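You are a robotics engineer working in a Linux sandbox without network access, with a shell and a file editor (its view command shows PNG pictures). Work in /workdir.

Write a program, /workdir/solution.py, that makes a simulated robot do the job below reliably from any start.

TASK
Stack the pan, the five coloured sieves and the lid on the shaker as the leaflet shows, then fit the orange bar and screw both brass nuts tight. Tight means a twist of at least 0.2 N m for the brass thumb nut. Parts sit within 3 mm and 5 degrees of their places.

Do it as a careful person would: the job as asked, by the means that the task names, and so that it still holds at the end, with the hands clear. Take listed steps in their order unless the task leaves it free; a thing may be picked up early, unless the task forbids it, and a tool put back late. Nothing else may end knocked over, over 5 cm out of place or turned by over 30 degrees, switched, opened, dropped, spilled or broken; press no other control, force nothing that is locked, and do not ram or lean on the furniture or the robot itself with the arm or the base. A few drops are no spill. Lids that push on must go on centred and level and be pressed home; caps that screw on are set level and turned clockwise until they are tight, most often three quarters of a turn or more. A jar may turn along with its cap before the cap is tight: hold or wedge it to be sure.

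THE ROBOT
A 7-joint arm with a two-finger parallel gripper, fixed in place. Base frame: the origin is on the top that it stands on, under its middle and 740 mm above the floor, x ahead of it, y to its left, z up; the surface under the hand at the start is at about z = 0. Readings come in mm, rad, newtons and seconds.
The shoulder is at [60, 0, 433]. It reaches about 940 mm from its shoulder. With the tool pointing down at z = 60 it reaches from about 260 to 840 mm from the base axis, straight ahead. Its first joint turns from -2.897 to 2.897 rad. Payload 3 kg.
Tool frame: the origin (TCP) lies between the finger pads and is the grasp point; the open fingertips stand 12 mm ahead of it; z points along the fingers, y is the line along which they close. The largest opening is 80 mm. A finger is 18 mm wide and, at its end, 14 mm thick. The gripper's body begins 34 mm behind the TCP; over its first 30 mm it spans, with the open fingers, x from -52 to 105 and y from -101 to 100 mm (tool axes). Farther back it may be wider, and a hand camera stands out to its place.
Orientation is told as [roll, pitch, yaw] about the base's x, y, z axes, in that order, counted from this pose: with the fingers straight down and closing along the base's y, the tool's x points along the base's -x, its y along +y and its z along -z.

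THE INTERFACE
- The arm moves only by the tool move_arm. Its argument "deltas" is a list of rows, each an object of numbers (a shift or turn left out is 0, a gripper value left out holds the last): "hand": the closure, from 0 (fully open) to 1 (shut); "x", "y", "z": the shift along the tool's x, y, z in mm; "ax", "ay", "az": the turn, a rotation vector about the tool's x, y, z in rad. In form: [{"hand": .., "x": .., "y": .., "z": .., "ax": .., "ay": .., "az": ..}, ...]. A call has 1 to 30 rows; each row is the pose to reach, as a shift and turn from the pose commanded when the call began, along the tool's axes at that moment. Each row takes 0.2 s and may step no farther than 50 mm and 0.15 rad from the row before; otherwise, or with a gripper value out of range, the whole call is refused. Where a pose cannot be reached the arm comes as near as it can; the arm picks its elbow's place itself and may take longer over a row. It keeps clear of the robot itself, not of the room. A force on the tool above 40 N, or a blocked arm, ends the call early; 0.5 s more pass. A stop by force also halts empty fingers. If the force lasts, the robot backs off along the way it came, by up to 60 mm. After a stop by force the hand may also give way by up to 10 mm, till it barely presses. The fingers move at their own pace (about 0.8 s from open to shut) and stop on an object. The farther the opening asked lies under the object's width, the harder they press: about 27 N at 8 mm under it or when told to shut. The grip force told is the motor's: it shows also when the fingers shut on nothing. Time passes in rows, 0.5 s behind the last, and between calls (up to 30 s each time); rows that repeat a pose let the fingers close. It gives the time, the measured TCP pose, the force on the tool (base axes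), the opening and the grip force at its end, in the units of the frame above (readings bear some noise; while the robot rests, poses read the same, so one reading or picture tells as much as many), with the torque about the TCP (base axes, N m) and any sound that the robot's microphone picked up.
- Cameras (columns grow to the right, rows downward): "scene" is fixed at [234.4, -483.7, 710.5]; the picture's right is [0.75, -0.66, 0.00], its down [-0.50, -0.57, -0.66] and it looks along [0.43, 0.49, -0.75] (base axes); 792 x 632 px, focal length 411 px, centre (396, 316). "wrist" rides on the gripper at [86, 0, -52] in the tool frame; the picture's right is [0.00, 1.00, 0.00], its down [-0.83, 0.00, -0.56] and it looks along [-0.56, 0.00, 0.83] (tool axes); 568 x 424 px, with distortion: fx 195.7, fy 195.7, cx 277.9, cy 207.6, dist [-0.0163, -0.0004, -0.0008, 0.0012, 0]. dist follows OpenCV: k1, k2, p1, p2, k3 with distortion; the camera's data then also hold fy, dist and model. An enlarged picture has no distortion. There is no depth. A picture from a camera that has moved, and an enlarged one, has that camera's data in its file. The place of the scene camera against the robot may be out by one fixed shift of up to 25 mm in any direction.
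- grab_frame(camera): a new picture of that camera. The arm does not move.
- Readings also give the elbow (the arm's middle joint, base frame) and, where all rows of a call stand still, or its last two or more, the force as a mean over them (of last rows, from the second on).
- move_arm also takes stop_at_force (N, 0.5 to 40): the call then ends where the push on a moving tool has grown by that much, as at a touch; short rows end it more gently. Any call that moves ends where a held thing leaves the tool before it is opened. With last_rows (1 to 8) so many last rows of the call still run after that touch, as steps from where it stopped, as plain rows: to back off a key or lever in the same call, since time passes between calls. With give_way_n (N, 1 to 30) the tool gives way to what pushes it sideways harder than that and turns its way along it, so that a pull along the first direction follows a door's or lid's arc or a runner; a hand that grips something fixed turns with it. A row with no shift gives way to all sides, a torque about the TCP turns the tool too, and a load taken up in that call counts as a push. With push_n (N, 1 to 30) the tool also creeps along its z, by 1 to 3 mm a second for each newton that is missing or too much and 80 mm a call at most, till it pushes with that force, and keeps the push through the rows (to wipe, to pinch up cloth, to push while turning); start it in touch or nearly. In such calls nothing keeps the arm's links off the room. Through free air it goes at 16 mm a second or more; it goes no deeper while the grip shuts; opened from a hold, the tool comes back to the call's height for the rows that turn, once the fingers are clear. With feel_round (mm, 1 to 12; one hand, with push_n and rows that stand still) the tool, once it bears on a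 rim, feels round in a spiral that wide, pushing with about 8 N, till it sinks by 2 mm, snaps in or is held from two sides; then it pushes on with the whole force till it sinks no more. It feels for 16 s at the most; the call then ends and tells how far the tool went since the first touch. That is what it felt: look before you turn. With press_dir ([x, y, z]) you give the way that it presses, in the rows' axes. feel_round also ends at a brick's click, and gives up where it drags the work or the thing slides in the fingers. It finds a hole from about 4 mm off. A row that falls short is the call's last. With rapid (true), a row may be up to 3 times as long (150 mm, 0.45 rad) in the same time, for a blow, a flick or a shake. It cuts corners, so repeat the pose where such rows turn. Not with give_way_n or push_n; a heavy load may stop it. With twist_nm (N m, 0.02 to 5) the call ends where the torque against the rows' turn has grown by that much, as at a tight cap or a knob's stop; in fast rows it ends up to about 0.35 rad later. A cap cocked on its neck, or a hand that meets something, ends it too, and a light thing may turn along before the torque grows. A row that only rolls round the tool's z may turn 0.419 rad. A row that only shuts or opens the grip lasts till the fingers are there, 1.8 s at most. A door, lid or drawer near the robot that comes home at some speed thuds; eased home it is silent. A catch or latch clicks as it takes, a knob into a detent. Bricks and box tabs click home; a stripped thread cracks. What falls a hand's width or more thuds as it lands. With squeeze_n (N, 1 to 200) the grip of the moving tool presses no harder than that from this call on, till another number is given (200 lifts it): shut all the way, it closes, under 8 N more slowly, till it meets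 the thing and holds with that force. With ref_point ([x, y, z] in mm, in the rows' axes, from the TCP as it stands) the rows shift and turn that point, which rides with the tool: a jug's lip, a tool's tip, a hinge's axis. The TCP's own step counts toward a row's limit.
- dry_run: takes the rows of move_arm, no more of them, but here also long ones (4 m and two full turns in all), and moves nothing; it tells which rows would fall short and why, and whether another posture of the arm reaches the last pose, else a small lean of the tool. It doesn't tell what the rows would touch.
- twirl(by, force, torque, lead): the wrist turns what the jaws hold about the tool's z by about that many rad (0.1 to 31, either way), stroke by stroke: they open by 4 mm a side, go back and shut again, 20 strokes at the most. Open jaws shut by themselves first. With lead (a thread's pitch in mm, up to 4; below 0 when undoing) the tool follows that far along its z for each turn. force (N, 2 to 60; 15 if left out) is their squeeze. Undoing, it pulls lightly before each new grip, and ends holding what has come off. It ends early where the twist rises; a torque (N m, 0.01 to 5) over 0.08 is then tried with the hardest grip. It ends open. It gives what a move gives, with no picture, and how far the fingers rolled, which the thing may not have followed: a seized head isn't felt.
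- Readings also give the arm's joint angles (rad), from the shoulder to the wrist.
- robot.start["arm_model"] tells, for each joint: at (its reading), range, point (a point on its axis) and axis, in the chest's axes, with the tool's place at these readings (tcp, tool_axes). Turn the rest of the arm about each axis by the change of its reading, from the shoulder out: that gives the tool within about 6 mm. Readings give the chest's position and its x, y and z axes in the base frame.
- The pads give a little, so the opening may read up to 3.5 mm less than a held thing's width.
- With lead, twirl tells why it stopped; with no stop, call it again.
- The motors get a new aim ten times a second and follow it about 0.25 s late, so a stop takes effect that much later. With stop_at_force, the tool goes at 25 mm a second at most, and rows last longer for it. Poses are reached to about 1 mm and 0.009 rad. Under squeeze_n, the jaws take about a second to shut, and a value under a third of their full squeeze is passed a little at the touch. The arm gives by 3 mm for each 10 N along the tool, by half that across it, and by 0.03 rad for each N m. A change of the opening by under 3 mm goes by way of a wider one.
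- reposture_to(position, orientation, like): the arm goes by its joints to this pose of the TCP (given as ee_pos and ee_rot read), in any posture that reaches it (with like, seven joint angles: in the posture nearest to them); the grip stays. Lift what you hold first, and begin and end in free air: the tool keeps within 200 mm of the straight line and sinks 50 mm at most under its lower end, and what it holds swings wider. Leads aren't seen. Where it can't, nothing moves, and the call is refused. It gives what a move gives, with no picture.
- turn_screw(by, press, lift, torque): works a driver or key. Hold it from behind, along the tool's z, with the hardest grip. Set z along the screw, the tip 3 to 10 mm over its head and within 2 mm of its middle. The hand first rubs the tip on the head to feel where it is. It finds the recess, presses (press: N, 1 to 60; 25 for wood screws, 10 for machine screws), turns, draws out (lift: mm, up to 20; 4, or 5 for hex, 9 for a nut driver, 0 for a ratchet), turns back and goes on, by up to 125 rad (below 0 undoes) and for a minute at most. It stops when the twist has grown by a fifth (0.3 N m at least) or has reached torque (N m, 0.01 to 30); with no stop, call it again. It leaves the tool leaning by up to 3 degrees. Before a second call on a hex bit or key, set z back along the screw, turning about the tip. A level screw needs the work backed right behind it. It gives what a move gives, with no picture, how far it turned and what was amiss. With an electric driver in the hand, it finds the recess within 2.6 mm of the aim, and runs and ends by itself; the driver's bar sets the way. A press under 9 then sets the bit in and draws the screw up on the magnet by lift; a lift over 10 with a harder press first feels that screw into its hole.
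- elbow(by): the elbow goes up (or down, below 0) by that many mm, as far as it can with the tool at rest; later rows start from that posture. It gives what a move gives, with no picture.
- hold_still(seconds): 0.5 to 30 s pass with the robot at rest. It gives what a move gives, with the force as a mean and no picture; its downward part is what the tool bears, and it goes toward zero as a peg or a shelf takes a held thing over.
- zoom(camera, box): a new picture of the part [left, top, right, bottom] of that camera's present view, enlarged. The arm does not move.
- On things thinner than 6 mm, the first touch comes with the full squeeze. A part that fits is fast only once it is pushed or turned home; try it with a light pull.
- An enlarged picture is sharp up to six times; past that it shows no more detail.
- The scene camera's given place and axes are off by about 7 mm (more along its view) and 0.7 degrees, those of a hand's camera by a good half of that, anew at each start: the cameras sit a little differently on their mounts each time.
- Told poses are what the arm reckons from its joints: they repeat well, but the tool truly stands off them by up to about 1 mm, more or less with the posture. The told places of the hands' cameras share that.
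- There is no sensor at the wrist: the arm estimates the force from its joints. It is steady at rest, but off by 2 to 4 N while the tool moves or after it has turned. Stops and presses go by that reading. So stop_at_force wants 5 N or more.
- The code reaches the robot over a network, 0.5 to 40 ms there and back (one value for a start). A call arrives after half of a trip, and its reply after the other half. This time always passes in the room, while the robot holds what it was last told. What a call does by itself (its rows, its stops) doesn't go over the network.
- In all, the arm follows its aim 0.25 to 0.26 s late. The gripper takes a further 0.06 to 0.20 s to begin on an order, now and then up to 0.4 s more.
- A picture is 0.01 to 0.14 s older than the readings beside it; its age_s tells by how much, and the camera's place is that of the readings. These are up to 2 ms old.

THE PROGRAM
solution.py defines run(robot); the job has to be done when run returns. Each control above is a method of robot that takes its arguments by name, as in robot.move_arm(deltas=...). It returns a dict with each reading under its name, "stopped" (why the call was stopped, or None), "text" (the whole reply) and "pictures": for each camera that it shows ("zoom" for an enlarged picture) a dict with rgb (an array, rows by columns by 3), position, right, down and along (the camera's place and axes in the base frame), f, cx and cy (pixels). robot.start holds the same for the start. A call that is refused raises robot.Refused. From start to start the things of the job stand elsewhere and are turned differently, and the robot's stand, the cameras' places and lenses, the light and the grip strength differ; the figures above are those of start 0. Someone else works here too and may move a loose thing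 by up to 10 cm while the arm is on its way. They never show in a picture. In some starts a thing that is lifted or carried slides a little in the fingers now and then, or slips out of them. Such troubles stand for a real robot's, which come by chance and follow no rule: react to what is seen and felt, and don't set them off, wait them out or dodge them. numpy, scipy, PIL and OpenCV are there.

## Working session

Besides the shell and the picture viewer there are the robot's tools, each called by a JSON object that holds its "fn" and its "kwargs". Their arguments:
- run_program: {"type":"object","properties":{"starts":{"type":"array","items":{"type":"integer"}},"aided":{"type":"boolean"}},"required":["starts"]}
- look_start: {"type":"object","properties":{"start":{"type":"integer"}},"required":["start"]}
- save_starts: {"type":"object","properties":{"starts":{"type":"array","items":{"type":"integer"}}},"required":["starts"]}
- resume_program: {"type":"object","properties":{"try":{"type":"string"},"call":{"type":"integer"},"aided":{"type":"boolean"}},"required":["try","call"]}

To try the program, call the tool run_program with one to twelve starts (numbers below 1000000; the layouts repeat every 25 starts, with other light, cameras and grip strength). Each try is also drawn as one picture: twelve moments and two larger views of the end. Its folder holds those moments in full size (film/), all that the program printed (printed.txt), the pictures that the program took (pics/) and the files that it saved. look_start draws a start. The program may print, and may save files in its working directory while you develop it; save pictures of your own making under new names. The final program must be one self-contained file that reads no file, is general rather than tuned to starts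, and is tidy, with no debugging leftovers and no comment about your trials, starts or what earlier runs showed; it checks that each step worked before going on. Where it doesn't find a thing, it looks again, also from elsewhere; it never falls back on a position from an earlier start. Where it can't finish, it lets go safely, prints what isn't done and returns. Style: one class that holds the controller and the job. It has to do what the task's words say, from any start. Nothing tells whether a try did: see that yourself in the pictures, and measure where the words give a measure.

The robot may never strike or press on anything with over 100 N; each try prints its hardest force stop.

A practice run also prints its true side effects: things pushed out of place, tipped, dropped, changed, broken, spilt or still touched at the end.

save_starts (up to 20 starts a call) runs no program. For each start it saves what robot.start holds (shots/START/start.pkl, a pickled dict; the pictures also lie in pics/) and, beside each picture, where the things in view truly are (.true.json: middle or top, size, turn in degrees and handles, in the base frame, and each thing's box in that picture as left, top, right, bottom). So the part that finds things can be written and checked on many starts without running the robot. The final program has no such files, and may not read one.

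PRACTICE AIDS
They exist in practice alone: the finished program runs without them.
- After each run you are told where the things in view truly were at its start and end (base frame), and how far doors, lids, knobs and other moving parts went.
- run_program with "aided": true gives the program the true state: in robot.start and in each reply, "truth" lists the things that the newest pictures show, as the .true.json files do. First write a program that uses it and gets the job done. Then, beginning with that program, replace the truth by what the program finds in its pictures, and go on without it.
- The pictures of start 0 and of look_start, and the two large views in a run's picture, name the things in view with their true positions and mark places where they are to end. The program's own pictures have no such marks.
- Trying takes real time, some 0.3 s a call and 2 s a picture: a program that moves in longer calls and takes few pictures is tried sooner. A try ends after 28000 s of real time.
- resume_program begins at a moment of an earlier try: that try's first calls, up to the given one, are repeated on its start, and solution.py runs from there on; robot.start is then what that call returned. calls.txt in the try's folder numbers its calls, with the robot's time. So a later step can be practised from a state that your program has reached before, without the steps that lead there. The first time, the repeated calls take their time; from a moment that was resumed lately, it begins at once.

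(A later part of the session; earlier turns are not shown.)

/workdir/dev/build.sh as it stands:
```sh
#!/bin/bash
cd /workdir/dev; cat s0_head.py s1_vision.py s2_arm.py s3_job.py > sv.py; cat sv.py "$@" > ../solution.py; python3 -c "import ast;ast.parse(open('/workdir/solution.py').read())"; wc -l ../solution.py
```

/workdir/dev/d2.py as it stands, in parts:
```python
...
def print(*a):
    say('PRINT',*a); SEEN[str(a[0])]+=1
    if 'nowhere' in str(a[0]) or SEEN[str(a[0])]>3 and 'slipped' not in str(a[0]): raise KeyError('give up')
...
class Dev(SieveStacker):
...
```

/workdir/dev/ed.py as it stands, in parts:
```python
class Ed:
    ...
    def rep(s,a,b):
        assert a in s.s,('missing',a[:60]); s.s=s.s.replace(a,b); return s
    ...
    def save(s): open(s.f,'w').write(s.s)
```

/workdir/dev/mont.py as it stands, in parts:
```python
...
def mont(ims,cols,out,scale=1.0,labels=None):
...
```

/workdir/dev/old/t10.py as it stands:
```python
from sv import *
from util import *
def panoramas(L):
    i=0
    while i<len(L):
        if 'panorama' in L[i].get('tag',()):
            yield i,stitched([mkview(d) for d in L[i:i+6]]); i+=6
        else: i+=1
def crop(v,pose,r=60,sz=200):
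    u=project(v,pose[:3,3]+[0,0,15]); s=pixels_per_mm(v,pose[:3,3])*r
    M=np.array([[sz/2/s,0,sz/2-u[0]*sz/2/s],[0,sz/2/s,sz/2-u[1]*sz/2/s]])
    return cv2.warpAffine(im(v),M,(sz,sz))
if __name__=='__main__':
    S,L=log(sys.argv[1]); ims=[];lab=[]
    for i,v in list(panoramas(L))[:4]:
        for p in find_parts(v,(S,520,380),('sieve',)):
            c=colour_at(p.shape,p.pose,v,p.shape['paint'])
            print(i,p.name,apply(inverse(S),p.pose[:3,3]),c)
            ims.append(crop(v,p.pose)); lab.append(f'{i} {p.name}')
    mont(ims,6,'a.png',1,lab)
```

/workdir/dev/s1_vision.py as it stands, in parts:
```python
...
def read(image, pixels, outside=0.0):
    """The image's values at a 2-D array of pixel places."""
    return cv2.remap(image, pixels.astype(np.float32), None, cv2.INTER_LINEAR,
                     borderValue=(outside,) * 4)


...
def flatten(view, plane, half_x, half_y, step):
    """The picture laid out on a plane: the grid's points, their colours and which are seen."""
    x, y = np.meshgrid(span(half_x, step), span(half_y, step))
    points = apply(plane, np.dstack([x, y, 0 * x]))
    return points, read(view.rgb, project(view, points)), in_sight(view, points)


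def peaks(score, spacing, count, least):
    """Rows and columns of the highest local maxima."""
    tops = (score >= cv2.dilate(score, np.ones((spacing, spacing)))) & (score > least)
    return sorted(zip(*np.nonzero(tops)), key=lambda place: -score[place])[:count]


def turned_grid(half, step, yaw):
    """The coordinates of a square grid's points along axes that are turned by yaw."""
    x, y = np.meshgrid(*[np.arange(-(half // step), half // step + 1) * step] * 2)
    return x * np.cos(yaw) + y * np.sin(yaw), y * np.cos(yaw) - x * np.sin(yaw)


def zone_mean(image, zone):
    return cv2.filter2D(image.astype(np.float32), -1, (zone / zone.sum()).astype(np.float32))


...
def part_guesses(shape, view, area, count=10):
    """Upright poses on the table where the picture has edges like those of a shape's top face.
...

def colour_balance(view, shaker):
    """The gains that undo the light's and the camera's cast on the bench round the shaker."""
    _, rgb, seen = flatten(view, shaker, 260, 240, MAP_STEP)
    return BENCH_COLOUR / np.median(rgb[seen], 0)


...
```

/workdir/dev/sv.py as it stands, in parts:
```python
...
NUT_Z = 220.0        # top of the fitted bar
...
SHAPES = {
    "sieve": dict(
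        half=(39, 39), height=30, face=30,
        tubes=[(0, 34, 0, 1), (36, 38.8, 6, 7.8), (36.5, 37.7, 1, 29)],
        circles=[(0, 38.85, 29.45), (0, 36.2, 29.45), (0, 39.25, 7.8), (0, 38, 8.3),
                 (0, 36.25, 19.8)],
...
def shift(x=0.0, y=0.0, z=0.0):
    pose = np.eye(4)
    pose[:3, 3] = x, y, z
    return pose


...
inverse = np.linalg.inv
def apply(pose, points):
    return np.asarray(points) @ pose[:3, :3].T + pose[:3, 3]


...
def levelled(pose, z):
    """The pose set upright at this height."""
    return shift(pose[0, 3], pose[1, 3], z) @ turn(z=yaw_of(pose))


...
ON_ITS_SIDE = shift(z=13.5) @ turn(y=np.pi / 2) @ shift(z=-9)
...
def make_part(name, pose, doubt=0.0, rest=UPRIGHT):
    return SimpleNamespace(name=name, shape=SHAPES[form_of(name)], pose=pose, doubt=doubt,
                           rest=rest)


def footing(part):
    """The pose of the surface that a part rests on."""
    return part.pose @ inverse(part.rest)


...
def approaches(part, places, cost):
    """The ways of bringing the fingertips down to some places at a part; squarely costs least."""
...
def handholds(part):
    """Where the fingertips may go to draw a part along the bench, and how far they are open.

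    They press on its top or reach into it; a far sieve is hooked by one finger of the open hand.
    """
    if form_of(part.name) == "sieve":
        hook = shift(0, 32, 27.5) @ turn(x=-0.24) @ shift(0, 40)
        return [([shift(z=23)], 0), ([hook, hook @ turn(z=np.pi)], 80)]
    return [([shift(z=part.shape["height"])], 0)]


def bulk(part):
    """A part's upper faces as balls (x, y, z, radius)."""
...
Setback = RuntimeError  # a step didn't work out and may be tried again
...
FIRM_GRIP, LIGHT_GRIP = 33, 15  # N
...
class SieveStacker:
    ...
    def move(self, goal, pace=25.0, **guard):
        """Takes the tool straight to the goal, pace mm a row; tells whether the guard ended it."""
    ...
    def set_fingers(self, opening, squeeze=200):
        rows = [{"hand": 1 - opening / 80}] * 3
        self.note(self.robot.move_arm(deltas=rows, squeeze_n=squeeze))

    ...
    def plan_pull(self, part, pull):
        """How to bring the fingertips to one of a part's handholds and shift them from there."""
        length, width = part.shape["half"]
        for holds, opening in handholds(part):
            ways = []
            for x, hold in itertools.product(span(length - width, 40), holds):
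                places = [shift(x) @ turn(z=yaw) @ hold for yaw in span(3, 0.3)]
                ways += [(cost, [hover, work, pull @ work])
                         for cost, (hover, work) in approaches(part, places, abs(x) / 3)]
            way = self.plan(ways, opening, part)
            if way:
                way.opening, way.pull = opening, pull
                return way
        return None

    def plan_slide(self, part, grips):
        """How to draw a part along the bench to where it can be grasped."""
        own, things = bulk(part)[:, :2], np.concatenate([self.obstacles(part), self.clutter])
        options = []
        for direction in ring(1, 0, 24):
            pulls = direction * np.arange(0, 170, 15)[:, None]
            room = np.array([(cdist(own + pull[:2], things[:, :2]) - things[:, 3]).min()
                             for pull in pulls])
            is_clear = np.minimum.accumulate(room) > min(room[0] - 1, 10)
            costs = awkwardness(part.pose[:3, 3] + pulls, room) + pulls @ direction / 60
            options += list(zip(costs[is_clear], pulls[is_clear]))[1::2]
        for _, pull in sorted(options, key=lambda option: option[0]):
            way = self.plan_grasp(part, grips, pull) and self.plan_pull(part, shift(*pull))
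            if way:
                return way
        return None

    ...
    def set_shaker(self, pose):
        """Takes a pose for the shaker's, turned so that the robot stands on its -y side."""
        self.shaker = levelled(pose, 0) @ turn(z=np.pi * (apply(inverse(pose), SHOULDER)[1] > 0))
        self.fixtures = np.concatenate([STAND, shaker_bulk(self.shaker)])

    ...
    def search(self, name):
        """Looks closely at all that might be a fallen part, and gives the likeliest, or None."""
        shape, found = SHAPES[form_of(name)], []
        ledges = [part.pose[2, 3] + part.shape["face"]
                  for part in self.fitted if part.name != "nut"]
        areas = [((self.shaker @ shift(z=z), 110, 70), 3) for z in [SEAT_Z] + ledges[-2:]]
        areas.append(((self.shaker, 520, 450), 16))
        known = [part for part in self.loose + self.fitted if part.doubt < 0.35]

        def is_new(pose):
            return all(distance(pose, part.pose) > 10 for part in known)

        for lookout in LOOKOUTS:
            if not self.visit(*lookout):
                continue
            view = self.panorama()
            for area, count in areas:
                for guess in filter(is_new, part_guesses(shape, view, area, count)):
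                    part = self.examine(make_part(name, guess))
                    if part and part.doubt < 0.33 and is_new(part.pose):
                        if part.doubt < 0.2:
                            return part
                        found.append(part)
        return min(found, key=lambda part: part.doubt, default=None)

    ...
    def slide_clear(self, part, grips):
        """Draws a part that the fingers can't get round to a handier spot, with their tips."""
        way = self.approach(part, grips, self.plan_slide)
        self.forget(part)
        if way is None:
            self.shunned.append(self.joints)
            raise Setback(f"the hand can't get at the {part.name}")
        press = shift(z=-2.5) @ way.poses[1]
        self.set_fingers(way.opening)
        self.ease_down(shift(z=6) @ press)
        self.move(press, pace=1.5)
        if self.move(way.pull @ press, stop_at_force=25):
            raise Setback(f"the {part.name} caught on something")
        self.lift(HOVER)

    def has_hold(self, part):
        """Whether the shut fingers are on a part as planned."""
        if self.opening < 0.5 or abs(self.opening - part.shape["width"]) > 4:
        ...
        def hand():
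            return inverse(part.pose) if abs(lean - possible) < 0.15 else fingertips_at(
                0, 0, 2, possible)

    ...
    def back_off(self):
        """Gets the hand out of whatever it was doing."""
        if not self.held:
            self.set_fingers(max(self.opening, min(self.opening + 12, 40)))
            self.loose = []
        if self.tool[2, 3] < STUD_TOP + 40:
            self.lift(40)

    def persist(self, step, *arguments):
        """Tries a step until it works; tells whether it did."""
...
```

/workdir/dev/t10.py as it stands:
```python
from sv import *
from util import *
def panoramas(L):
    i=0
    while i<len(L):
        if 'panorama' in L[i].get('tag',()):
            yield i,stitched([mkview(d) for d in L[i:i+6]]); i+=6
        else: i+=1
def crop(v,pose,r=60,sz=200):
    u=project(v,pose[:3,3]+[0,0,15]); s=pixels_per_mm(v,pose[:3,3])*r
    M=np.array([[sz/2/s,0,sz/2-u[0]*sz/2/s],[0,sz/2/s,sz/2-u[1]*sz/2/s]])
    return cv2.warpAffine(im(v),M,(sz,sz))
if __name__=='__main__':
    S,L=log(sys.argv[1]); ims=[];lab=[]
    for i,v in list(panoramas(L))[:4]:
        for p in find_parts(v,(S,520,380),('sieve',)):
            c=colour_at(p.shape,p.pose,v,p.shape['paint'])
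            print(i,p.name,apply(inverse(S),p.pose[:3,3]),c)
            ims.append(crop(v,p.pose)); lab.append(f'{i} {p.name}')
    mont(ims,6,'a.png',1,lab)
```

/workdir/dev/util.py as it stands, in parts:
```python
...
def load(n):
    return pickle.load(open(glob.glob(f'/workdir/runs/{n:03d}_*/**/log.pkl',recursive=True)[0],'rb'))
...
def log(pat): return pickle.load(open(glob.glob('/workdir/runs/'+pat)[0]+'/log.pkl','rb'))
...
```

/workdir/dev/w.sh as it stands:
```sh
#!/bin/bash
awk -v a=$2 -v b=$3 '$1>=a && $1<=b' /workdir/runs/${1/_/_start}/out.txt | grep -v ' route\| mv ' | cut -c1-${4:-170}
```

```bash
cd /workdir/dev; ./w.sh 061_519 360 720 200 | head -100
```

```text
 361.5   meas 84 measure_held/deliver bar q0.86 (0.0,-125.0,255.4|z -0.003,0.009,1.0|x 180) d [-0.2  0.2  0. ] 
 363.1   meas 85 measure_held/lower_onto/deliver bar q0.90 (0.3,-0.7,254.1|z 0.000,0.015,1.0|x -180) d [-0.   0.1  0.2] 
 371.3   meas 86 measure_held/lower_onto/deliver bar q0.90 (-0.3,-0.2,207.8|z 0.015,0.002,1.0|x 180) d [ 0.1 -0.  -0.5] 
 373.6   meas 87 deliver bar q0.87 (-0.5,-0.0,207.5|z 0.003,-0.005,1.0|x 180) d [ 0.5 -0.  -0.5] 
 373.6 FIT nut
 373.6  plan plan_grasp 0.8s ('9.4', '(250.4,-106.5,64.5|z -0.000,0.000,-1.0|x -15)', '(250.4,-106.5,14.5|z -0.000,0.000,-1.0|x -15)', '[-0.53  1.11 -0.23  1.33  0.3   0.74 -2.96]')
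 379.9   exam 88 approach nut q0.92 True (249.9,-106.2,0.0|z 0.000,0.000,1.0|x 0) d [-0.5  0.3  0. ]
 385.9 PRINT Setback: the nut slipped out of the fingers
 388.1 FIT nut
 407.7  survey 32.9s nut(233.6,-45.8,0.0) leaflet [ 52. 271. 132.] clutter 959
 407.7  plan plan_grasp 0.3s ('14.4', '(233.6,-45.8,65.7|z -0.144,0.039,-1.0|x 165)', '(233.6,-45.8,15.7|z -0.144,0.039,-1.0|x 165)', '[-0.68  1.13  0.06  1.22  0.    0.93  0.4 ]')
 415.4   exam 113 approach nut q0.86 True (233.8,-45.9,0.0|z 0.000,0.000,1.0|x 0) d [ 0.2 -0.1  0. ]
 421.0  plan plan_delivery 0.6s ('4.8', '(-73.9,-125.0,272.5|z -0.143,-0.035,-1.0|x -165)', '(-73.9,-0.0,242.5|z -0.143,-0.035,-1.0|x -165)', '[-0.94 -0.11  0.26  2.63  0.01  0.76 -0.16]')
 431.3   meas 114 measure_held/deliver nut q0.94 (-74.4,-124.5,257.5|z -0.004,-0.005,1.0|x 30) d [-0.   0.  -0.6] 
 433.0   meas 115 measure_held/lower_onto/deliver nut q0.97 (-73.8,0.0,256.0|z -0.003,-0.001,1.0|x 30) d [ 0.  0. -0.] 
 438.9   NOTE move (-73.3,-0.0,242.8|z -0.145,-0.036,-1.0|x -166) [-1.1, 0.8, 1.3] 25.5  stopped in row 9: the force on the tool changed by as much as was asked; the commanded pose now lies on the row
 438.9   meas 116 measure_held/lower_onto/deliver nut q0.90 (-73.4,-0.0,226.9|z -0.001,0.002,1.0|x 30) d [ 0.1 -0.1 -0.2] 
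 441.2   meas 117 deliver nut q0.69 (-74.0,-0.2,227.4|z 0.002,0.009,1.0|x 30) d [-0.1 -0.1 -0.1] 
 441.2  plan tighten 0.1s ('1.0', '(-74.0,-0.0,272.0|z 0.000,0.000,-1.0|x -165)', '(-74.0,-0.0,242.0|z 0.000,0.000,-1.0|x -165)', '[-0.39 -0.08 -0.    2.64 -0.    0.58  0.13]')
 545.7   stroke 0.9 0.52+ (-74.1,-0.0,234.4
 546.6   meas 118 gauge/tighten nut q0.80 (-73.9,0.2,219.7|z -0.000,-0.000,1.0|x 30) d [ 0.2  0.1 -0.3] 
 546.6 FIT nut
 564.6  survey 31.1s nut(387.6,31.8,0.0) leaflet [ 52. 271. 132.] clutter 979
 564.6  plan plan_grasp 0.0s None
 564.6  plan plan_grasp 0.2s ('13.6', '(228.2,-10.8,65.7|z -0.144,-0.039,-1.0|x -165)', '(228.2,-10.8,15.7|z -0.144,-0.039,-1.0|x -165)', '[-0.56  1.14 -0.01  1.19 -0.    0.96 -0.04]')
 564.6  plan plan_pull 15.4s None
 564.6  plan plan_grasp 0.1s ('13.4', '(222.6,31.9,65.7|z -0.144,-0.039,-1.0|x -165)', '(222.6,31.9,15.7|z -0.144,-0.039,-1.0|x -165)', '[-0.51  1.16  0.    1.15  0.    0.98  0.01]')
 564.6  plan plan_pull 14.9s None
 564.6  plan plan_grasp 0.2s ('6.2', '(257.1,-3.1,64.5|z 0.000,-0.000,-1.0|x 180)', '(257.1,-3.1,14.5|z 0.000,-0.000,-1.0|x 180)', '[-0.38  1.19 -0.28  1.18  0.35  0.82  0.06]')
 564.6  plan plan_pull 17.8s None
 564.6  plan plan_grasp 0.1s ('3.9', '(252.6,31.9,64.5|z 0.000,0.000,-1.0|x -165)', '(252.6,31.9,14.5|z 0.000,0.000,-1.0|x -165)', '[-0.52  1.18 -0.    1.16  0.    0.81  0.  ]')
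 564.6  plan plan_pull 17.9s None
 564.6  plan plan_grasp 0.3s ('8.7', '(228.2,74.6,64.5|z 0.000,0.000,-1.0|x -165)', '(228.2,74.6,14.5|z 0.000,0.000,-1.0|x -165)', '[-0.46  1.14  0.    1.24 -0.    0.77  0.07]')
 564.6  plan plan_pull 26.2s None
 564.6  plan plan_grasp 0.2s ('11.0', '(286.1,4.7,64.5|z 0.000,0.000,-1.0|x -165)', '(286.1,4.7,14.5|z 0.000,0.000,-1.0|x -165)', '[-0.57  1.31 -0.    0.9   0.    0.93 -0.04]')
 564.6  plan plan_pull 19.3s None
 564.6  plan plan_grasp 0.1s ('13.6', '(282.6,31.8,65.7|z 0.149,-0.000,-1.0|x 180)', '(282.6,31.8,15.7|z 0.149,-0.000,-1.0|x 180)', '[-0.5   1.21 -0.04  1.13 -0.    0.66  0.28]')
 564.6  plan plan_pull 18.5s None
 564.6  plan plan_grasp 0.4s ('6.5', '(270.6,-35.7,64.5|z 0.000,-0.000,-1.0|x 180)', '(270.6,-35.7,14.5|z 0.000,-0.000,-1.0|x 180)', '[-0.42  1.22 -0.3   1.12  0.38  0.85  0.01]')
 564.6  plan plan_pull 26.7s None
 564.6  plan plan_grasp 0.1s ('4.1', '(257.2,66.8,64.5|z 0.000,0.000,-1.0|x -165)', '(257.2,66.8,14.5|z 0.000,0.000,-1.0|x -165)', '[-0.48  1.24  0.    1.03 -0.    0.87  0.04]')
 564.6  plan plan_pull 25.4s None
 564.6  plan plan_grasp 0.1s ('13.6', '(286.2,59.0,65.7|z 0.144,0.039,-1.0|x -165)', '(286.2,59.0,15.7|z 0.144,0.039,-1.0|x -165)', '[-0.5   1.26 -0.    1.04 -0.    0.69  0.03]')
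 564.6  plan plan_pull 10.4s None
 564.6  plan plan_grasp 0.3s ('4.7', '(244.7,114.4,64.5|z 0.000,0.000,-1.0|x -135)', '(244.7,114.4,14.5|z 0.000,0.000,-1.0|x -135)', '[-0.41  1.26 -0.    0.99  0.    0.89 -0.41]')
 564.6  plan plan_pull 29.4s None
 564.6  plan plan_grasp 0.1s ('25.6', '(315.1,51.2,66.6|z 0.285,0.076,-1.0|x -165)', '(315.1,51.2,16.6|z 0.285,0.076,-1.0|x -165)', '[-0.52  1.31 -0.    1.   -0.    0.53  0.01]')
 564.6  plan plan_pull 6.7s None
 564.6  plan plan_grasp 0.1s ('13.7', '(270.7,99.3,65.7|z 0.144,0.039,-1.0|x -165)', '(270.7,99.3,15.7|z 0.144,0.039,-1.0|x -165)', '[-0.43  1.25 -0.01  1.06 -0.    0.68  0.09]')
 564.6  plan plan_pull 16.7s None
 564.6  plan plan_grasp 0.1s ('24.1', '(296.7,84.3,66.6|z 0.285,0.076,-1.0|x -165)', '(296.7,84.3,16.6|z 0.285,0.076,-1.0|x -165)', '[-0.46  1.27 -0.02  1.08 -0.    0.49  0.06]')
 564.6  plan plan_pull 9.7s None
 564.6  plan plan_grasp 0.2s ('50.2', '(322.6,69.3,67.2|z 0.377,0.217,-0.9|x 30)', '(322.6,69.3,17.2|z 0.377,0.217,-0.9|x 30)', '[-0.6   1.33  0.15  1.03  0.    0.35 -3.48]')
 564.6  plan plan_pull 2.9s None
 564.6  plan plan_grasp 0.2s ('54.6', '(313.4,106.1,67.2|z 0.420,0.113,-0.9|x 15)', '(313.4,106.1,17.2|z 0.420,0.113,-0.9|x 15)', '[-0.42  1.33 -0.04  1.02 -0.    0.34 -3.04]')
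 564.6  plan plan_pull 4.2s None
 564.6  plan plan_grasp 0.3s ('25.3', '(312.6,31.8,66.6|z 0.285,-0.076,-1.0|x 165)', '(312.6,31.8,16.6|z 0.285,-0.076,-1.0|x 165)', '[-0.42  1.3  -0.17  1.02 -0.    0.58  0.61]')
 564.6  plan plan_pull 6.1s None
 564.6  plan plan_grasp 0.1s ('32.0', '(292.2,127.3,66.6|z 0.209,0.209,-1.0|x -135)', '(292.2,127.3,16.6|z 0.209,0.209,-1.0|x -135)', '[-0.52  1.34  0.15  0.94  0.    0.6  -0.51]')
 564.6  plan plan_pull 4.8s None
 564.6  plan plan_grasp 0.2s ('16.5', '(296.6,-20.7,65.7|z 0.106,0.106,-1.0|x -135)', '(296.6,-20.7,15.7|z 0.106,0.106,-1.0|x -135)', '[-0.49  1.25 -0.2   1.06  0.4   0.74 -0.82]')
 564.6  plan plan_pull 11.3s None
 564.6  plan plan_grasp 0.3s ('9.7', '(244.6,-50.6,64.5|z 0.000,-0.000,-1.0|x 165)', '(244.6,-50.6,14.5|z 0.000,-0.000,-1.0|x 165)', '[-0.26  1.18 -0.5   1.3   0.65  0.82  0.11]')
 564.6  plan plan_pull 29.1s None
 564.6  plan plan_grasp 0.1s None
 564.6  plan plan_grasp 0.1s None
 564.6  plan plan_grasp 0.1s ('26.8', '(315.1,12.4,66.6|z 0.296,-0.000,-1.0|x 180)', '(315.1,12.4,16.6|z 0.296,-0.000,-1.0|x 180)', '[-0.36  1.3  -0.3   1.07  0.36  0.53  0.1 ]')
 564.6  plan plan_pull 3.9s None
 564.6  plan plan_grasp 0.1s None
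 564.6  plan plan_grasp 0.1s None
 564.6  plan plan_grasp 0.1s None
 564.6  plan plan_grasp 0.1s None
 564.6  plan plan_grasp 0.1s ('93.8', '(342.6,31.8,67.3|z 0.507,0.507,-0.7|x 45)', '(342.6,31.8,17.3|z 0.507,0.507,-0.7|x 45)', '[-0.8   1.41  0.45  1.    0.66  0.22  1.67]')
 564.6  plan plan_pull 0.4s None
 564.6  plan plan_grasp 0.1s ('32.5', '(322.6,-5.7,66.6|z 0.209,0.209,-1.0|x -135)', '(322.6,-5.7,16.6|z 0.209,0.209,-1.0|x -135)', '[-0.54  1.32 -0.12  0.96  0.46  0.66 -0.89]')
 564.6  plan plan_pull 3.3s None
 564.6  plan plan_grasp 0.1s None
 564.6  plan plan_grasp 0.1s ('26.3', '(271.0,148.5,66.6|z 0.148,0.256,-1.0|x -120)', '(271.0,148.5,16.6|z 0.148,0.256,-1.0|x -120)', '[-0.54  1.31  0.21  1.01  0.    0.62 -0.77]')
 564.6  plan plan_pull 3.2s None
 564.6  plan plan_grasp 0.1s None
 564.6  plan plan_grasp 0.1s None
 564.6  plan plan_grasp 0.1s ('92.6', '(344.1,20.2,67.3|z 0.507,0.507,-0.7|x 45)', '(344.1,20.2,17.3|z 0.507,0.507,-0.7|x 45)', '[-0.82  1.41  0.45  1.01  0.66  0.23  1.66]')
 564.6  plan plan_pull 0.3s None
 564.6  plan plan_grasp 0.1s None
 564.6  plan plan_grasp 0.1s None
 564.6  plan plan_grasp 0.1s None
 564.6  plan plan_grasp 0.1s None
 564.6  plan plan_grasp 0.1s None
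 564.6  plan plan_grasp 0.1s None
 564.6  plan plan_grasp 0.1s None
 564.6  plan plan_grasp 0.1s None
 564.6  plan plan_grasp 0.1s None
 564.6  plan plan_grasp 0.1s None
 564.6  plan plan_grasp 0.1s ('126.6', '(348.6,9.3,67.3|z 0.507,0.507,-0.7|x 45)', '(348.6,9.3,17.3|z 0.507,0.507,-0.7|x 45)', '[-0.81  1.41  0.41  0.98  0.72  0.26  1.63]')
 564.6  plan plan_pull 0.3s None
 564.6  plan plan_grasp 0.1s None
 564.6  plan plan_grasp 0.1s None
 564.6  plan plan_grasp 0.1s None
 564.6  plan plan_grasp 0.1s None
 564.6  plan plan_grasp 0.1s None
```

```bash
cd /workdir/dev; ./w.sh 061_519 0 720 220 | grep 'survey\|PRINT\|exam.*nut' ; ls ../runs/061_start519; ls ../runs/061_start519/film; cat show2.py; cat pano.py; ./w.sh 061_518 900 1200 200 | head -40
```

```text
  41.4  survey 82.0s green(79.7,-199.9,0.0) blue(-317.6,-45.9,0.0) bar(23.7,-76.6,0.0) lid(164.0,127.3,0.0) yellow(-130.8,93.4,0.0) red(-94.3,-189.5,0.0) black(-293.2,74.6,0.0) pan(285.5,101.1,0.0) nut(250.4,-106.2,0.0) 
 343.4  survey 12.1s bar(62.3,-139.2,0.0) nut(250.4,-106.5,0.0) nut(233.2,-45.8,0.0) leaflet [ 52. 271. 132.] clutter 984
 379.9   exam 88 approach nut q0.92 True (249.9,-106.2,0.0|z 0.000,0.000,1.0|x 0) d [-0.5  0.3  0. ]
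 385.9 PRINT Setback: the nut slipped out of the fingers
 407.7  survey 32.9s nut(233.6,-45.8,0.0) leaflet [ 52. 271. 132.] clutter 959
 415.4   exam 113 approach nut q0.86 True (233.8,-45.9,0.0|z 0.000,0.000,1.0|x 0) d [ 0.2 -0.1  0. ]
 564.6  survey 31.1s nut(387.6,31.8,0.0) leaflet [ 52. 271. 132.] clutter 979
 564.6 PRINT Setback: the hand can't get at the nut
 614.8  survey 28.2s leaflet [ 52. 271. 132.] clutter 1018
 709.0 PRINT Setback: the nut is nowhere to be seen
calls.txt
film
film.png
log.pkl
out.txt
pics
printed.txt
solution.py
state.pkl
00_0s.png
01_17s.png
02_73s.png
03_102s.png
04_128s.png
05_179s.png
06_227s.png
07_324s.png
08_408s.png
09_505s.png
10_697s.png
11_737s.png
# show2.py scale cols run:idx[r] ...
from sv import *
from util import *
ims=[];lab=[];C={}
for a in sys.argv[3:]:
    r,i=a.split(':')
    if r not in C: C={r:log(r.replace('_','_start'))}
    d=C[r][1][int(i.strip('r'))]; v=mkview(d); img=im(v)
    if 'pose' in d and 'r' not in i: draw(img,v,SHAPES[form_of(d['name'])],d['pose'])
    ims.append(img); lab.append(a+' '+d.get('name',''))
mont(ims,int(sys.argv[2]),'a.png',float(sys.argv[1]),lab)
from t10 import *
S,L=log(sys.argv[1]); P=list(panoramas(L)); print([i for i,_ in P])
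mont([im(P[int(k)][1]) for k in sys.argv[4:]],int(sys.argv[3]),'a.png',float(sys.argv[2]),sys.argv[4:])
 908.4  survey 27.8s leaflet [ 44. 299. 132.] clutter 966
 913.7   exam 475 search nut q0.78 True (115.9,-47.1,13.5|z 0.630,0.777,0.0|x 51) d [-2.1 -5.1 13.5]
 941.9   exam 500 search nut q0.69 True (115.9,-47.2,13.5|z 0.628,0.778,0.0|x 51) d [-6.1 -1.2 13.5]
 941.9   exam 514 search nut q0.68 True (116.0,-47.2,13.5|z 0.627,0.779,0.0|x 51) d [-6.  -9.2 13.5]
 979.5   exam 536 search nut q0.77 True (116.0,-47.6,13.5|z 0.630,0.777,0.0|x 51) d [-4.  -3.6 13.5]
1010.2  plan plan_grasp 0.1s None
1010.2  plan plan_grasp 0.1s ('124.5', '(121.5,-145.1,66.6|z -0.186,-0.230,-1.0|x -129)', '(121.5,-145.1,16.6|z -0.186,-0.230,-1.0|x -129)', '[-0.24  0.78  0.38  2.01 -0.74  0.76 -0.19]')
1010.2  plan plan_pull 0.1s ('78.5', '(121.6,-40.1,78.8|z -0.688,-0.205,-0.7|x -163)', '(121.5,-145.1,28.8|z -0.688,-0.205,-0.7|x -163)', '[ 0.34  1.06 -0.05  1.35  0.05  1.54 -0.02]')
1046.7   exam 576 approach nut q0.76 True (115.8,-46.8,13.5|z 0.627,0.779,0.0|x 51) d [0.  0.3 0.1]
1053.9   NOTE move (121.6,-39.9,41.1|z -0.688,-0.204,-0.7|x -164) [-0.9, -0.7, 0.7] 0.0  stopped in row 2: the force on the tool changed by as much as was asked; the commanded pose now lies on the row
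1053.9 PRINT Setback: the hand met something on its way down
1053.9 CRASH Traceback (most recent call last):
1053.9 END grip 36.6 real 1595 shaker [460.36 205.13] 0.0
```

```bash
cd /workdir/dev; python - <<'E'
from PIL import Image
a=Image.open('../runs/061_start519/film/11_737s.png'); import glob
b=Image.open(sorted(glob.glob('../runs/061_start518/film/*'))[-1]); print(a.size,b.size)
c=Image.new('RGB',(a.width+b.width,a.height)); c.paste(a,(0,0)); c.paste(b,(a.width,0)); c.save('b.png')
E
python pano.py 061_start519 0.3 2 -5 -4 -3 -2
```

```text
(640, 400) (640, 400)
[11, 17, 76, 89, 95, 101, 107, 119, 125, 131, 137, 143, 149, 155, 161, 167, 197, 227, 257]
```

View /workdir/dev/b.png

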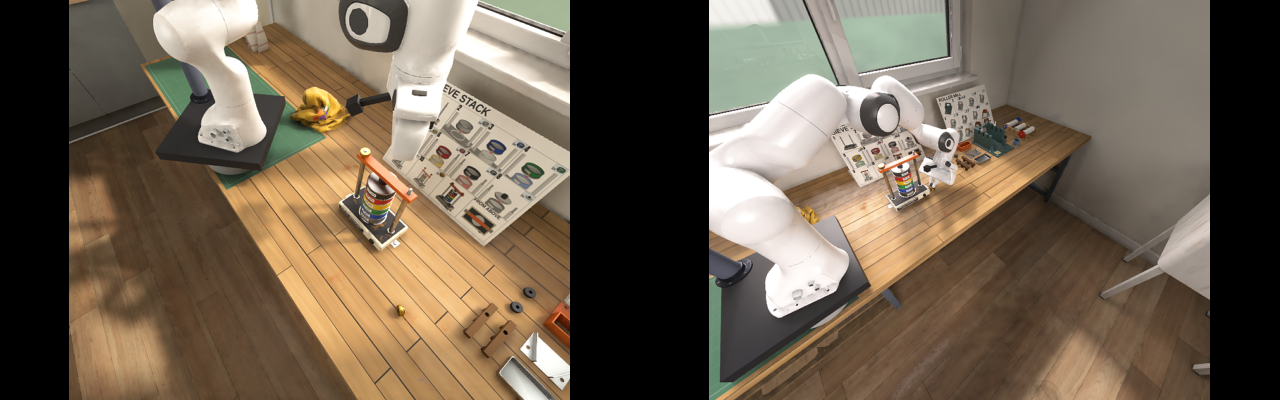

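View /workdir/dev/a.png

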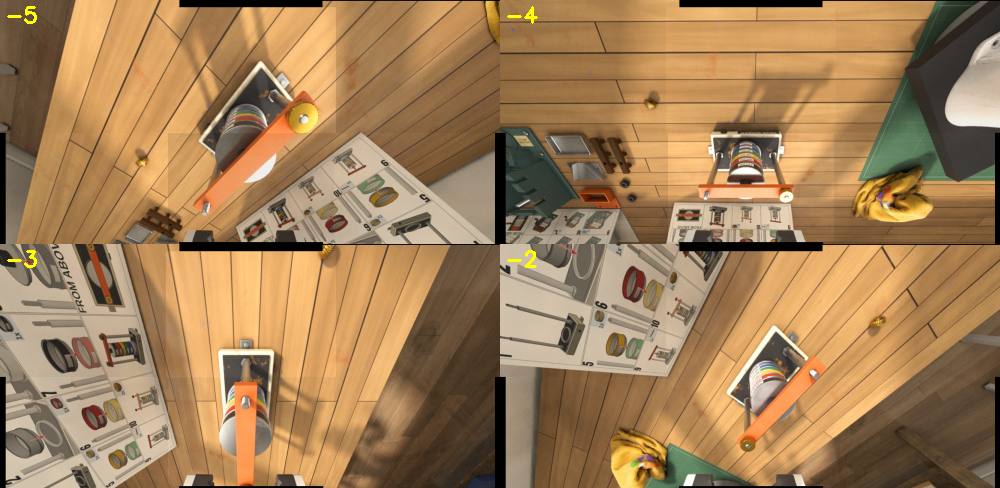

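```bash
cd /workdir/dev; cat util.py; cat t10.py; cat t62.py; cat > t66.py <<'E'
from sv import *
from util import *
S,L=log('061_start519')
for i,d in enumerate(L):
    if i>160 and 'expected' in d:
        e=apply(inverse(S),d['expected'][:3,3]); p=inverse(S)@d['pose']
        if np.hypot(e[0]-239,e[1]+123)<45: print(i,e.round(),p[:3,3].round(),p[:3,2].round(2),round(d['quality'],2))
E
python t66.py
```

```text
import pickle,cv2,numpy as np,sys,glob
from mont import mont
np.set_printoptions(precision=2,suppress=True,linewidth=200)
def load(n):
    return pickle.load(open(glob.glob(f'/workdir/runs/{n:03d}_*/**/log.pkl',recursive=True)[0],'rb'))
def bgr(d): return np.ascontiguousarray(d['rgb'][...,::-1])
def views(path):
    import sv
    from types import SimpleNamespace
    S,L=pickle.load(open(path+'/log.pkl','rb')); out=[]
    for d in L:
        v=sv.make_view(dict(rgb=d['rgb'],right=d['axes'][0],down=d['axes'][1],along=d['axes'][2],position=d['eye'],f=d['f'],cx=0,cy=0))
        for k in d:
            if k!='rgb': setattr(v,k,d[k])
        out.append(v)
    return S,out
def im(v): return np.ascontiguousarray(v.rgb[...,::-1]).astype(np.uint8)
def draw(img,v,shape,T,col=(0,255,0)):
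    import sv
    p,_=sv.outline(shape,T,v)
    for u in sv.project(v,sv.apply(T,p)): cv2.circle(img,(int(round(u[0]*4)),int(round(u[1]*4))),3,col,-1,cv2.LINE_AA,2)
    return img
def mkview(d):
    import sv
    v=sv.make_view(dict(rgb=d['rgb'],right=d['axes'][0],down=d['axes'][1],along=d['axes'][2],position=d['eye'],f=d['f'],cx=0,cy=0))
    for k in d:
        if k not in('rgb','grain'): setattr(v,k,d[k])
    return v
def log(pat): return pickle.load(open(glob.glob('/workdir/runs/'+pat)[0]+'/log.pkl','rb'))
_mk=mkview
def mkview(d):
    import sv
    v=_mk(d)
    if 'balance' not in d: v.balance=np.ones(3)
    return v
from sv import *
from util import *
def panoramas(L):
    i=0
    while i<len(L):
        if 'panorama' in L[i].get('tag',()):
            yield i,stitched([mkview(d) for d in L[i:i+6]]); i+=6
        else: i+=1
def crop(v,pose,r=60,sz=200):
    u=project(v,pose[:3,3]+[0,0,15]); s=pixels_per_mm(v,pose[:3,3])*r
    M=np.array([[sz/2/s,0,sz/2-u[0]*sz/2/s],[0,sz/2/s,sz/2-u[1]*sz/2/s]])
    return cv2.warpAffine(im(v),M,(sz,sz))
if __name__=='__main__':
    S,L=log(sys.argv[1]); ims=[];lab=[]
    for i,v in list(panoramas(L))[:4]:
        for p in find_parts(v,(S,520,380),('sieve',)):
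            c=colour_at(p.shape,p.pose,v,p.shape['paint'])
            print(i,p.name,apply(inverse(S),p.pose[:3,3]),c)
            ims.append(crop(v,p.pose)); lab.append(f'{i} {p.name}')
    mont(ims,6,'a.png',1,lab)
from sv import *
from util import *
import time
class Refused(Exception): pass
s=SieveStacker.__new__(SieveStacker); vars(s).update(pickle.load(open('/workdir/runs/058_start463/state.pkl','rb')))
s.joints=np.array([-.5,.3,0,2.2,0,.5,-1.]); F=s.fitted
for k in (0,1,3,5):
    s.fitted=F[:k]; t=time.time(); g=s.rate_grips(s.seats()[k]); print(k,'%.1fs'%(time.time()-t)); print(np.array([c for c,_ in g]).reshape(12,2).T.round(0))
```

```bash
cd /workdir/runs; grep -l 'search nut' */out.txt | while read f; do d=$(dirname $f); echo $d $(ls $d/log.pkl 2>/dev/null) $(grep 'search nut' $f | tail -1 | cut -c1-110); done; df -h /workdir | tail -1
```

```text
033_start12 033_start12/log.pkl 1168.5 exam 387 search nut q0.76 True (101.1,-161.7,13.5|z -0.005,-1.000,0.0|x -90) d [ 5.1 4.3 13.5]
034_start10 034_start10/log.pkl 590.7 exam 233 search nut q0.68 True (-71.0,18.1,13.5|z -0.003,-1.000,0.0|x -90) d [ 3. 17.1 13.5]
034_start4 034_start4/log.pkl 886.9 exam 316 search nut q0.83 True (155.1,-159.4,13.5|z 0.935,-0.355,0.0|x -21) d [-5.9 -1.4 13.5]
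037_start3 037_start3/log.pkl 680.0 exam 260 search nut q0.82 True (196.1,-260.1,13.5|z 0.168,-0.986,0.0|x -80) d [ 0.1 20.9 13.5]
037_start7 037_start7/log.pkl 1617.3 exam 854 search nut q0.60 True (89.1,3.7,202.1|z 0.026,-0.999,-0.0|x 92) d [-12.9 8.7 13.1]
052_start349 052_start349/log.pkl 790.0 exam 278 search nut q0.75 True (-73.3,0.6,219.9|z -0.000,-0.010,1.0|x -0) d [-8.3 -6.4 -0.1]
054_start362 054_start362/log.pkl 1047.4 exam 474 search nut q0.78 True (-74.1,0.2,220.7|z 0.005,-0.005,1.0|x 0) d [-6.1 -8.8 0.7]
060_start500 060_start500/log.pkl 882.5 exam 303 search nut q0.74 True (246.2,-85.2,13.5|z -0.423,-0.906,0.0|x -115) d [ 1.2 3.8 13.5]
061_start518 061_start518/log.pkl 979.5 exam 536 search nut q0.77 True (116.0,-47.6,13.5|z 0.630,0.777,0.0|x 51) d [-4. -3.6 13.5]
/dev/vda        252G   32G   51G  39% /
```

```bash
cd /workdir/dev; cat > t67.py <<'E'
from t10 import *
def spot_guesses(shape, view, area, count):
    plane, half_x, half_y = area
    grid, rgb, seen = flatten(view, plane @ shift(z=shape["face"]), half_x, half_y, 2)
    light = np.log(rgb + 20)
    light = np.dstack([light[..., 1], 2 * (light[..., 0] - light[..., 2])])
    size = shape["half"][1]
    radius = np.hypot(*turned_grid(4 * size, 2, 0)) / size
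    around = abs(radius - 3) < 0.7
    odd = np.linalg.norm(light - zone_mean(light, around), axis=-1)
    score = (zone_mean(odd, radius < 1) - K*zone_mean(odd, around)) * seen
    return [(shift(*grid[place][:2], plane[2, 3]),score[place]) for place in peaks(score, 15, count, 0.0)]
cases={'033_start12':(101,-162),'034_start4':(155,-159),'037_start3':(196,-260),'060_start500':(246,-85),'061_start518':(116,-47),'061_start519':(239,-123)}
ims=[];lab=[]
for r,(x,y) in cases.items():
    S,L=log(r); P=[(i,v) for i,v in panoramas(L) if 'search' in L[i]['tag']][-4:]
    for i,v in P:
        out=[]
        def rank(G):
            d=[np.linalg.norm(apply(inverse(S),g[:3,3])[:2]-[x,y]) for g in G]
            k=[j for j,e in enumerate(d) if e<25]
            return (k[0],round(d[k[0]])) if k else None
        for K in (1,2):
            G=spot_guesses(SHAPES['nut'],v,(S,520,450),40); k=rank([g for g,_ in G]); out.append((k,k and round(float(G[k[0]][1]),2),len(G)))
        print(r,i,'edge',rank(part_guesses(SHAPES['nut'],v,(S,520,450),16)),out)
        ims.append(crop(v,S@shift(x,y,0),70,160)); lab.append(f'{r[-3:]} {i}')
mont(ims,8,'a.png',1,lab)
E
python t67.py
```

```text
033_start12 232 edge (10, 6) [((17, 5), 0.56, 40), ((4, 5), 0.46, 32)]
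033_start12 277 edge (12, 6) [((18, 5), 0.54, 40), ((4, 5), 0.44, 32)]
033_start12 324 edge (10, 6) [((18, 5), 0.55, 40), ((4, 5), 0.44, 31)]
033_start12 369 edge (12, 6) [((15, 5), 0.56, 40), ((4, 5), 0.46, 30)]
034_start4 90 edge None [(None, None, 40), (None, None, 28)]
034_start4 234 edge (15, 13) [((9, 9), 0.75, 40), ((2, 9), 0.65, 28)]
034_start4 265 edge (5, 11) [((8, 8), 0.62, 40), ((2, 8), 0.48, 21)]
034_start4 296 edge (5, 6) [((3, 9), 0.81, 40), ((0, 9), 0.65, 23)]
037_start3 101 edge None [(None, None, 40), (None, None, 30)]
037_start3 130 edge None [(None, None, 40), (None, None, 25)]
037_start3 200 edge (7, 9) [((35, 8), 0.46, 40), (None, None, 31)]
037_start3 230 edge (9, 1) [((0, 8), 1.14, 40), ((0, 8), 0.66, 18)]
060_start500 194 edge None [((7, 10), 0.82, 40), ((2, 10), 0.68, 33)]
060_start500 224 edge None [((13, 12), 0.51, 40), (None, None, 21)]
060_start500 255 edge (1, 9) [((3, 8), 0.81, 40), ((0, 8), 0.66, 31)]
060_start500 285 edge (4, 4) [((6, 9), 0.65, 40), ((0, 9), 0.52, 26)]
061_start518 455 edge (6, 5) [((5, 6), 0.84, 40), ((2, 6), 0.53, 35)]
061_start518 485 edge (0, 6) [((9, 6), 0.61, 40), ((2, 6), 0.31, 20)]
061_start518 516 edge (6, 5) [((15, 9), 0.54, 40), ((4, 9), 0.23, 33)]
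061_start518 546 edge None [(None, None, 40), (None, None, 23)]
061_start519 167 edge None [((8, 3), 0.77, 40), ((2, 3), 0.64, 26)]
061_start519 197 edge None [((5, 5), 0.75, 40), ((12, 5), 0.07, 25)]
061_start519 227 edge None [((3, 3), 0.79, 40), ((1, 3), 0.65, 15)]
061_start519 257 edge None [((11, 8), 0.6, 40), ((2, 8), 0.47, 27)]
```

View /workdir/dev/a.png

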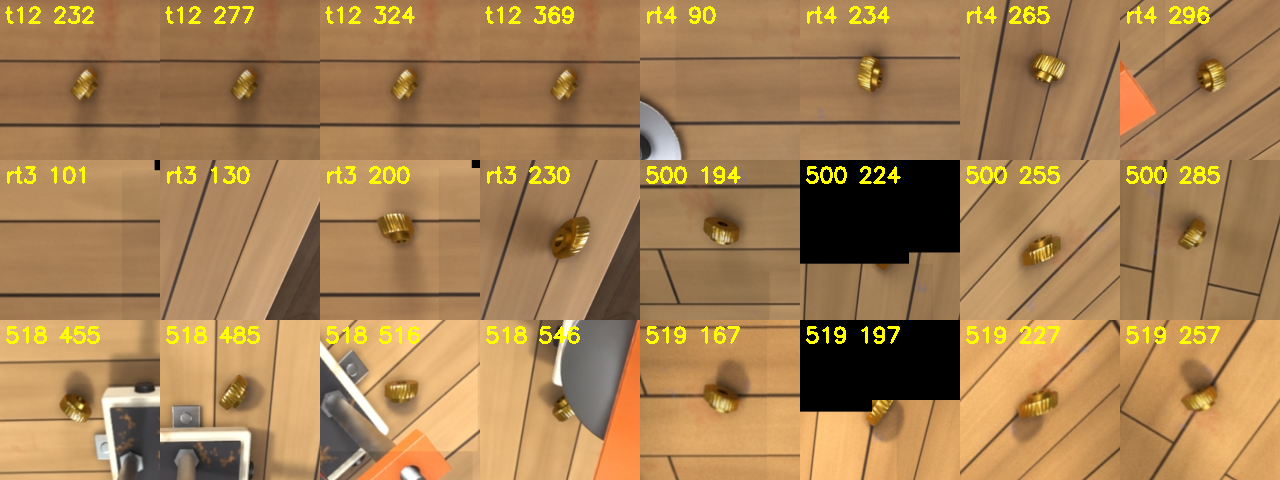

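```bash
cd /workdir/dev; python - <<'E'
s=open('t67.py').read()
a=s.index('def spot_guesses'); b=s.index('cases=')
s=s[:a]+'''def spot_guesses(shape, view, area, count):
    plane, half_x, half_y = area
    grid, rgb, seen = flatten(view, plane @ shift(z=14), half_x, half_y, 2)
    yellow = np.log((rgb[..., 1] + 20) / (rgb[..., 2] + 20))
    radius = np.hypot(*turned_grid(36, 2, 0))
    spot = zone_mean(yellow, radius < 11)
    if K==1: score = spot - zone_mean(yellow, abs(radius - 30) < 6)
    else: score = spot - cv2.dilate(spot, (abs(radius - 34) < 2).astype(np.uint8))
    return [(shift(*grid[place][:2], plane[2, 3]),score[place]) for place in peaks(score, 15, count, 0.05)]
'''+s[b:]
open('t67.py','w').write(s)
E
python t67.py
```

```text
033_start12 232 edge (10, 6) [((10, 5), 0.31, 40), ((1, 5), 0.29, 10)]
033_start12 277 edge (12, 6) [((13, 5), 0.3, 40), ((1, 5), 0.27, 10)]
033_start12 324 edge (10, 6) [((10, 5), 0.31, 40), ((1, 5), 0.28, 9)]
033_start12 369 edge (12, 6) [((12, 5), 0.31, 40), ((1, 5), 0.29, 9)]
034_start4 90 edge None [(None, None, 40), (None, None, 10)]
034_start4 234 edge (15, 13) [((4, 9), 0.43, 40), ((0, 9), 0.41, 13)]
034_start4 265 edge (5, 11) [((3, 9), 0.39, 40), ((1, 9), 0.38, 11)]
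034_start4 296 edge (5, 6) [((3, 9), 0.48, 40), ((0, 9), 0.47, 10)]
037_start3 101 edge None [(None, None, 40), (None, None, 11)]
037_start3 130 edge None [(None, None, 40), (None, None, 11)]
037_start3 200 edge (7, 9) [((2, 8), 0.42, 40), ((0, 8), 0.42, 10)]
037_start3 230 edge (9, 1) [((0, 6), 0.71, 40), ((0, 6), 0.67, 8)]
060_start500 194 edge None [((10, 9), 0.34, 40), ((2, 9), 0.33, 11)]
060_start500 224 edge None [((20, 25), 0.17, 40), (None, None, 7)]
060_start500 255 edge (1, 9) [((3, 8), 0.45, 40), ((0, 8), 0.42, 10)]
060_start500 285 edge (4, 4) [((2, 9), 0.34, 40), ((1, 9), 0.32, 7)]
061_start518 455 edge (6, 5) [((3, 8), 0.45, 40), ((0, 8), 0.38, 11)]
061_start518 485 edge (0, 6) [((3, 8), 0.36, 40), ((1, 8), 0.3, 8)]
061_start518 516 edge (6, 5) [((5, 8), 0.38, 40), ((2, 10), 0.27, 7)]
061_start518 546 edge None [((2, 10), 0.36, 40), ((1, 10), 0.23, 8)]
061_start519 167 edge None [((11, 1), 0.3, 40), ((3, 1), 0.27, 14)]
061_start519 197 edge None [((4, 9), 0.36, 40), ((4, 11), 0.17, 11)]
061_start519 227 edge None [((3, 3), 0.42, 40), ((0, 3), 0.4, 9)]
061_start519 257 edge None [((6, 3), 0.29, 40), ((2, 5), 0.26, 11)]
```

```bash
cd /workdir/dev; cat d3.py; cat ed.py; grep -n ' 499\.\| 50[0-3]\.' ../runs/061_start518/calls.txt | cut -c1-160; grep -n ' 54[5-7]\.' ../runs/061_start519/calls.txt | cut -c1-160; head -3 ../runs/061_start519/calls.txt | cut -c1-200
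```

```text
def work(s):
    s.take_bearings(); s.survey(['pan'])
    for part in list(s.loose):
        if part.name in('green','blue','red'): continue
        x,y,tips=part.shape['grips'][0]; s.set_fingers(part.shape['gape'])
        n=0
        for k,spin in enumerate(same_looks(part.shape)[::6] if part.name!='bar' else same_looks(part.shape)):
            W=part.pose@spin@shift(x,y*(-1)**k,tips+12)@FINGERS_DOWN
            way=s.plan([(0,[shift(z=50)@W,W])],part.shape['gape'],part)
            if not way: continue
            s.travel(way.joints); s.measure(part.name,part.pose,4,1.5,.01); s.move(shift(z=3)@W,stop_at_force=8); s.measure(part.name,part.pose,4,1.5,.01); s.move(way.poses[0])
Dev.work=work
class Ed:
    def __init__(s,f): s.f='/workdir/dev/'+f; s.s=open(s.f).read()
    def rep(s,a,b):
        assert a in s.s,('missing',a[:60]); s.s=s.s.replace(a,b); return s
    def sub(s,a,b,new):
        i=s.s.index(a); j=s.s.index(b,i+1) if b else len(s.s); s.s=s.s[:i]+new+s.s[j:]; return s
    def save(s): open(s.f,'w').write(s.s)
373:373 499.8 s reposture_to
374:374 501.1 s move_arm
375:375 502.0 s move_arm
411:411 545.7 s move_arm
412:412 546.6 s move_arm
413:413 546.6 s zoom
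1 0.1 s grab_frame
2 0.1 s zoom
3 6.8 s reposture_to
```

```bash
cd /workdir/dev; for i in 0_head 1_vision 2_arm 3_job; do cp s$i.py s${i:0:1}_v061.py; done
python - <<'E'
from ed import Ed
Ed('s0_head.py').rep('''    They press on its top or reach into it; a far sieve is hooked by one finger of the open hand.
    """
''','''    They press on its top or reach into it; a far sieve is hooked by one finger of the open hand,
    and a nut on its side, which would roll, is pinched.
    """
    if part.rest is ON_ITS_SIDE:
        return [([shift(z=9)], part.shape["gape"])]
''').save()
Ed('s1_vision.py').rep('''def colour_balance(''','''def brass_guesses(view, area, count):
    """Upright poses within an area where a spot of a nut's size is yellower than all round it."""
    plane, half_x, half_y = area
    grid, rgb, _ = flatten(view, plane @ shift(z=SHAPES["nut"]["face"]), half_x, half_y, 2)
    radius = np.hypot(*turned_grid(36, 2, 0))
    yellow = zone_mean(np.log((rgb[..., 1] + 20) / (rgb[..., 2] + 20)), radius < 11)
    score = yellow - cv2.dilate(yellow, (abs(radius - 34) < 2).astype(np.uint8))
    return [shift(*grid[place][:2], plane[2, 3]) for place in peaks(score, 15, count, 0.1)]


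def colour_balance(''').save()
Ed('s3_job.py').rep('''                for guess in filter(is_new, part_guesses(shape, view, area, count)):
''','''                guesses = brass_guesses(view, area, count // 2) if name == "nut" else []
                guesses += part_guesses(shape, view, area, count - len(guesses))
                for guess in filter(is_new, guesses):
''').rep('''        length, width = part.shape["half"]
        for holds, opening in handholds(part):
''','''        length, width = part.shape["half"]
        upright = make_part(part.name, footing(part))
        for holds, opening in handholds(part):
''').rep('''in approaches(part, places, abs(x) / 3)]''','''in approaches(upright, places, abs(x) / 3)]''').rep('''        own, things = bulk(part)[:, :2], np.con''','''        if not self.plan_pull(part, shift()):
            return None
        own, things = bulk(part)[:, :2], np.con''').rep('''        self.move(press, pace=1.5)
        if self.move(way.pull @ press, stop_at_force=25):
            raise Setback(f"the {part.name} caught on something")
''','''        self.move(press, pace=1.5)
        if part.rest is ON_ITS_SIDE:
            self.set_fingers(0, LIGHT_GRIP)
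        if self.move(way.pull @ press, stop_at_force=25):
            raise Setback(f"the {part.name} caught on something")
        self.set_fingers(way.opening)
''').save()
E
cat > mk4.py <<'E'
# mk4.py run nfitted -> d4.py (resume tail)
import sys,pickle,base64
from sv import *
st=pickle.load(open(f'/workdir/runs/{sys.argv[1]}/state.pkl','rb'))
keep={k:st[k].tolist() for k in('shaker','mount','told_mount','drift','leaflet','balance')}
open('d4.py','w').write(f'''
STATE={keep!r}
def work(self):
    vars(self).update({{k:np.array(v) for k,v in STATE.items()}}); self.set_shaker(self.shaker)
    seats=self.seats(); self.fitted=seats[:{sys.argv[2]}]
    for p in self.fitted:
        if p.name=='nut': p.pose=levelled(p.pose,NUT_Z)
    self.back_off()
    for target in seats[{sys.argv[2]}:]:
        if not self.persist(self.fit,target): break
        self.fitted.append(target)
        if target.name=='nut': self.persist(self.tighten,target)
    self.persist(self.withdraw)
Dev.work=work
''')
E
./build.sh; python mk4.py 061_start518 9; ./build.sh d2.py d4.py
```

```text
1729 ../solution.py
1805 ../solution.pyTraceback (most recent call last):
  File "/workdir/dev/mk4.py", line 4, in <module>
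    st=pickle.load(open(f'/workdir/runs/{sys.argv[1]}/state.pkl','rb'))
AttributeError: Can't get attribute 'Refused' on <module '__main__' from '/workdir/dev/mk4.py'>
cat: d4.py: No such file or directory
```

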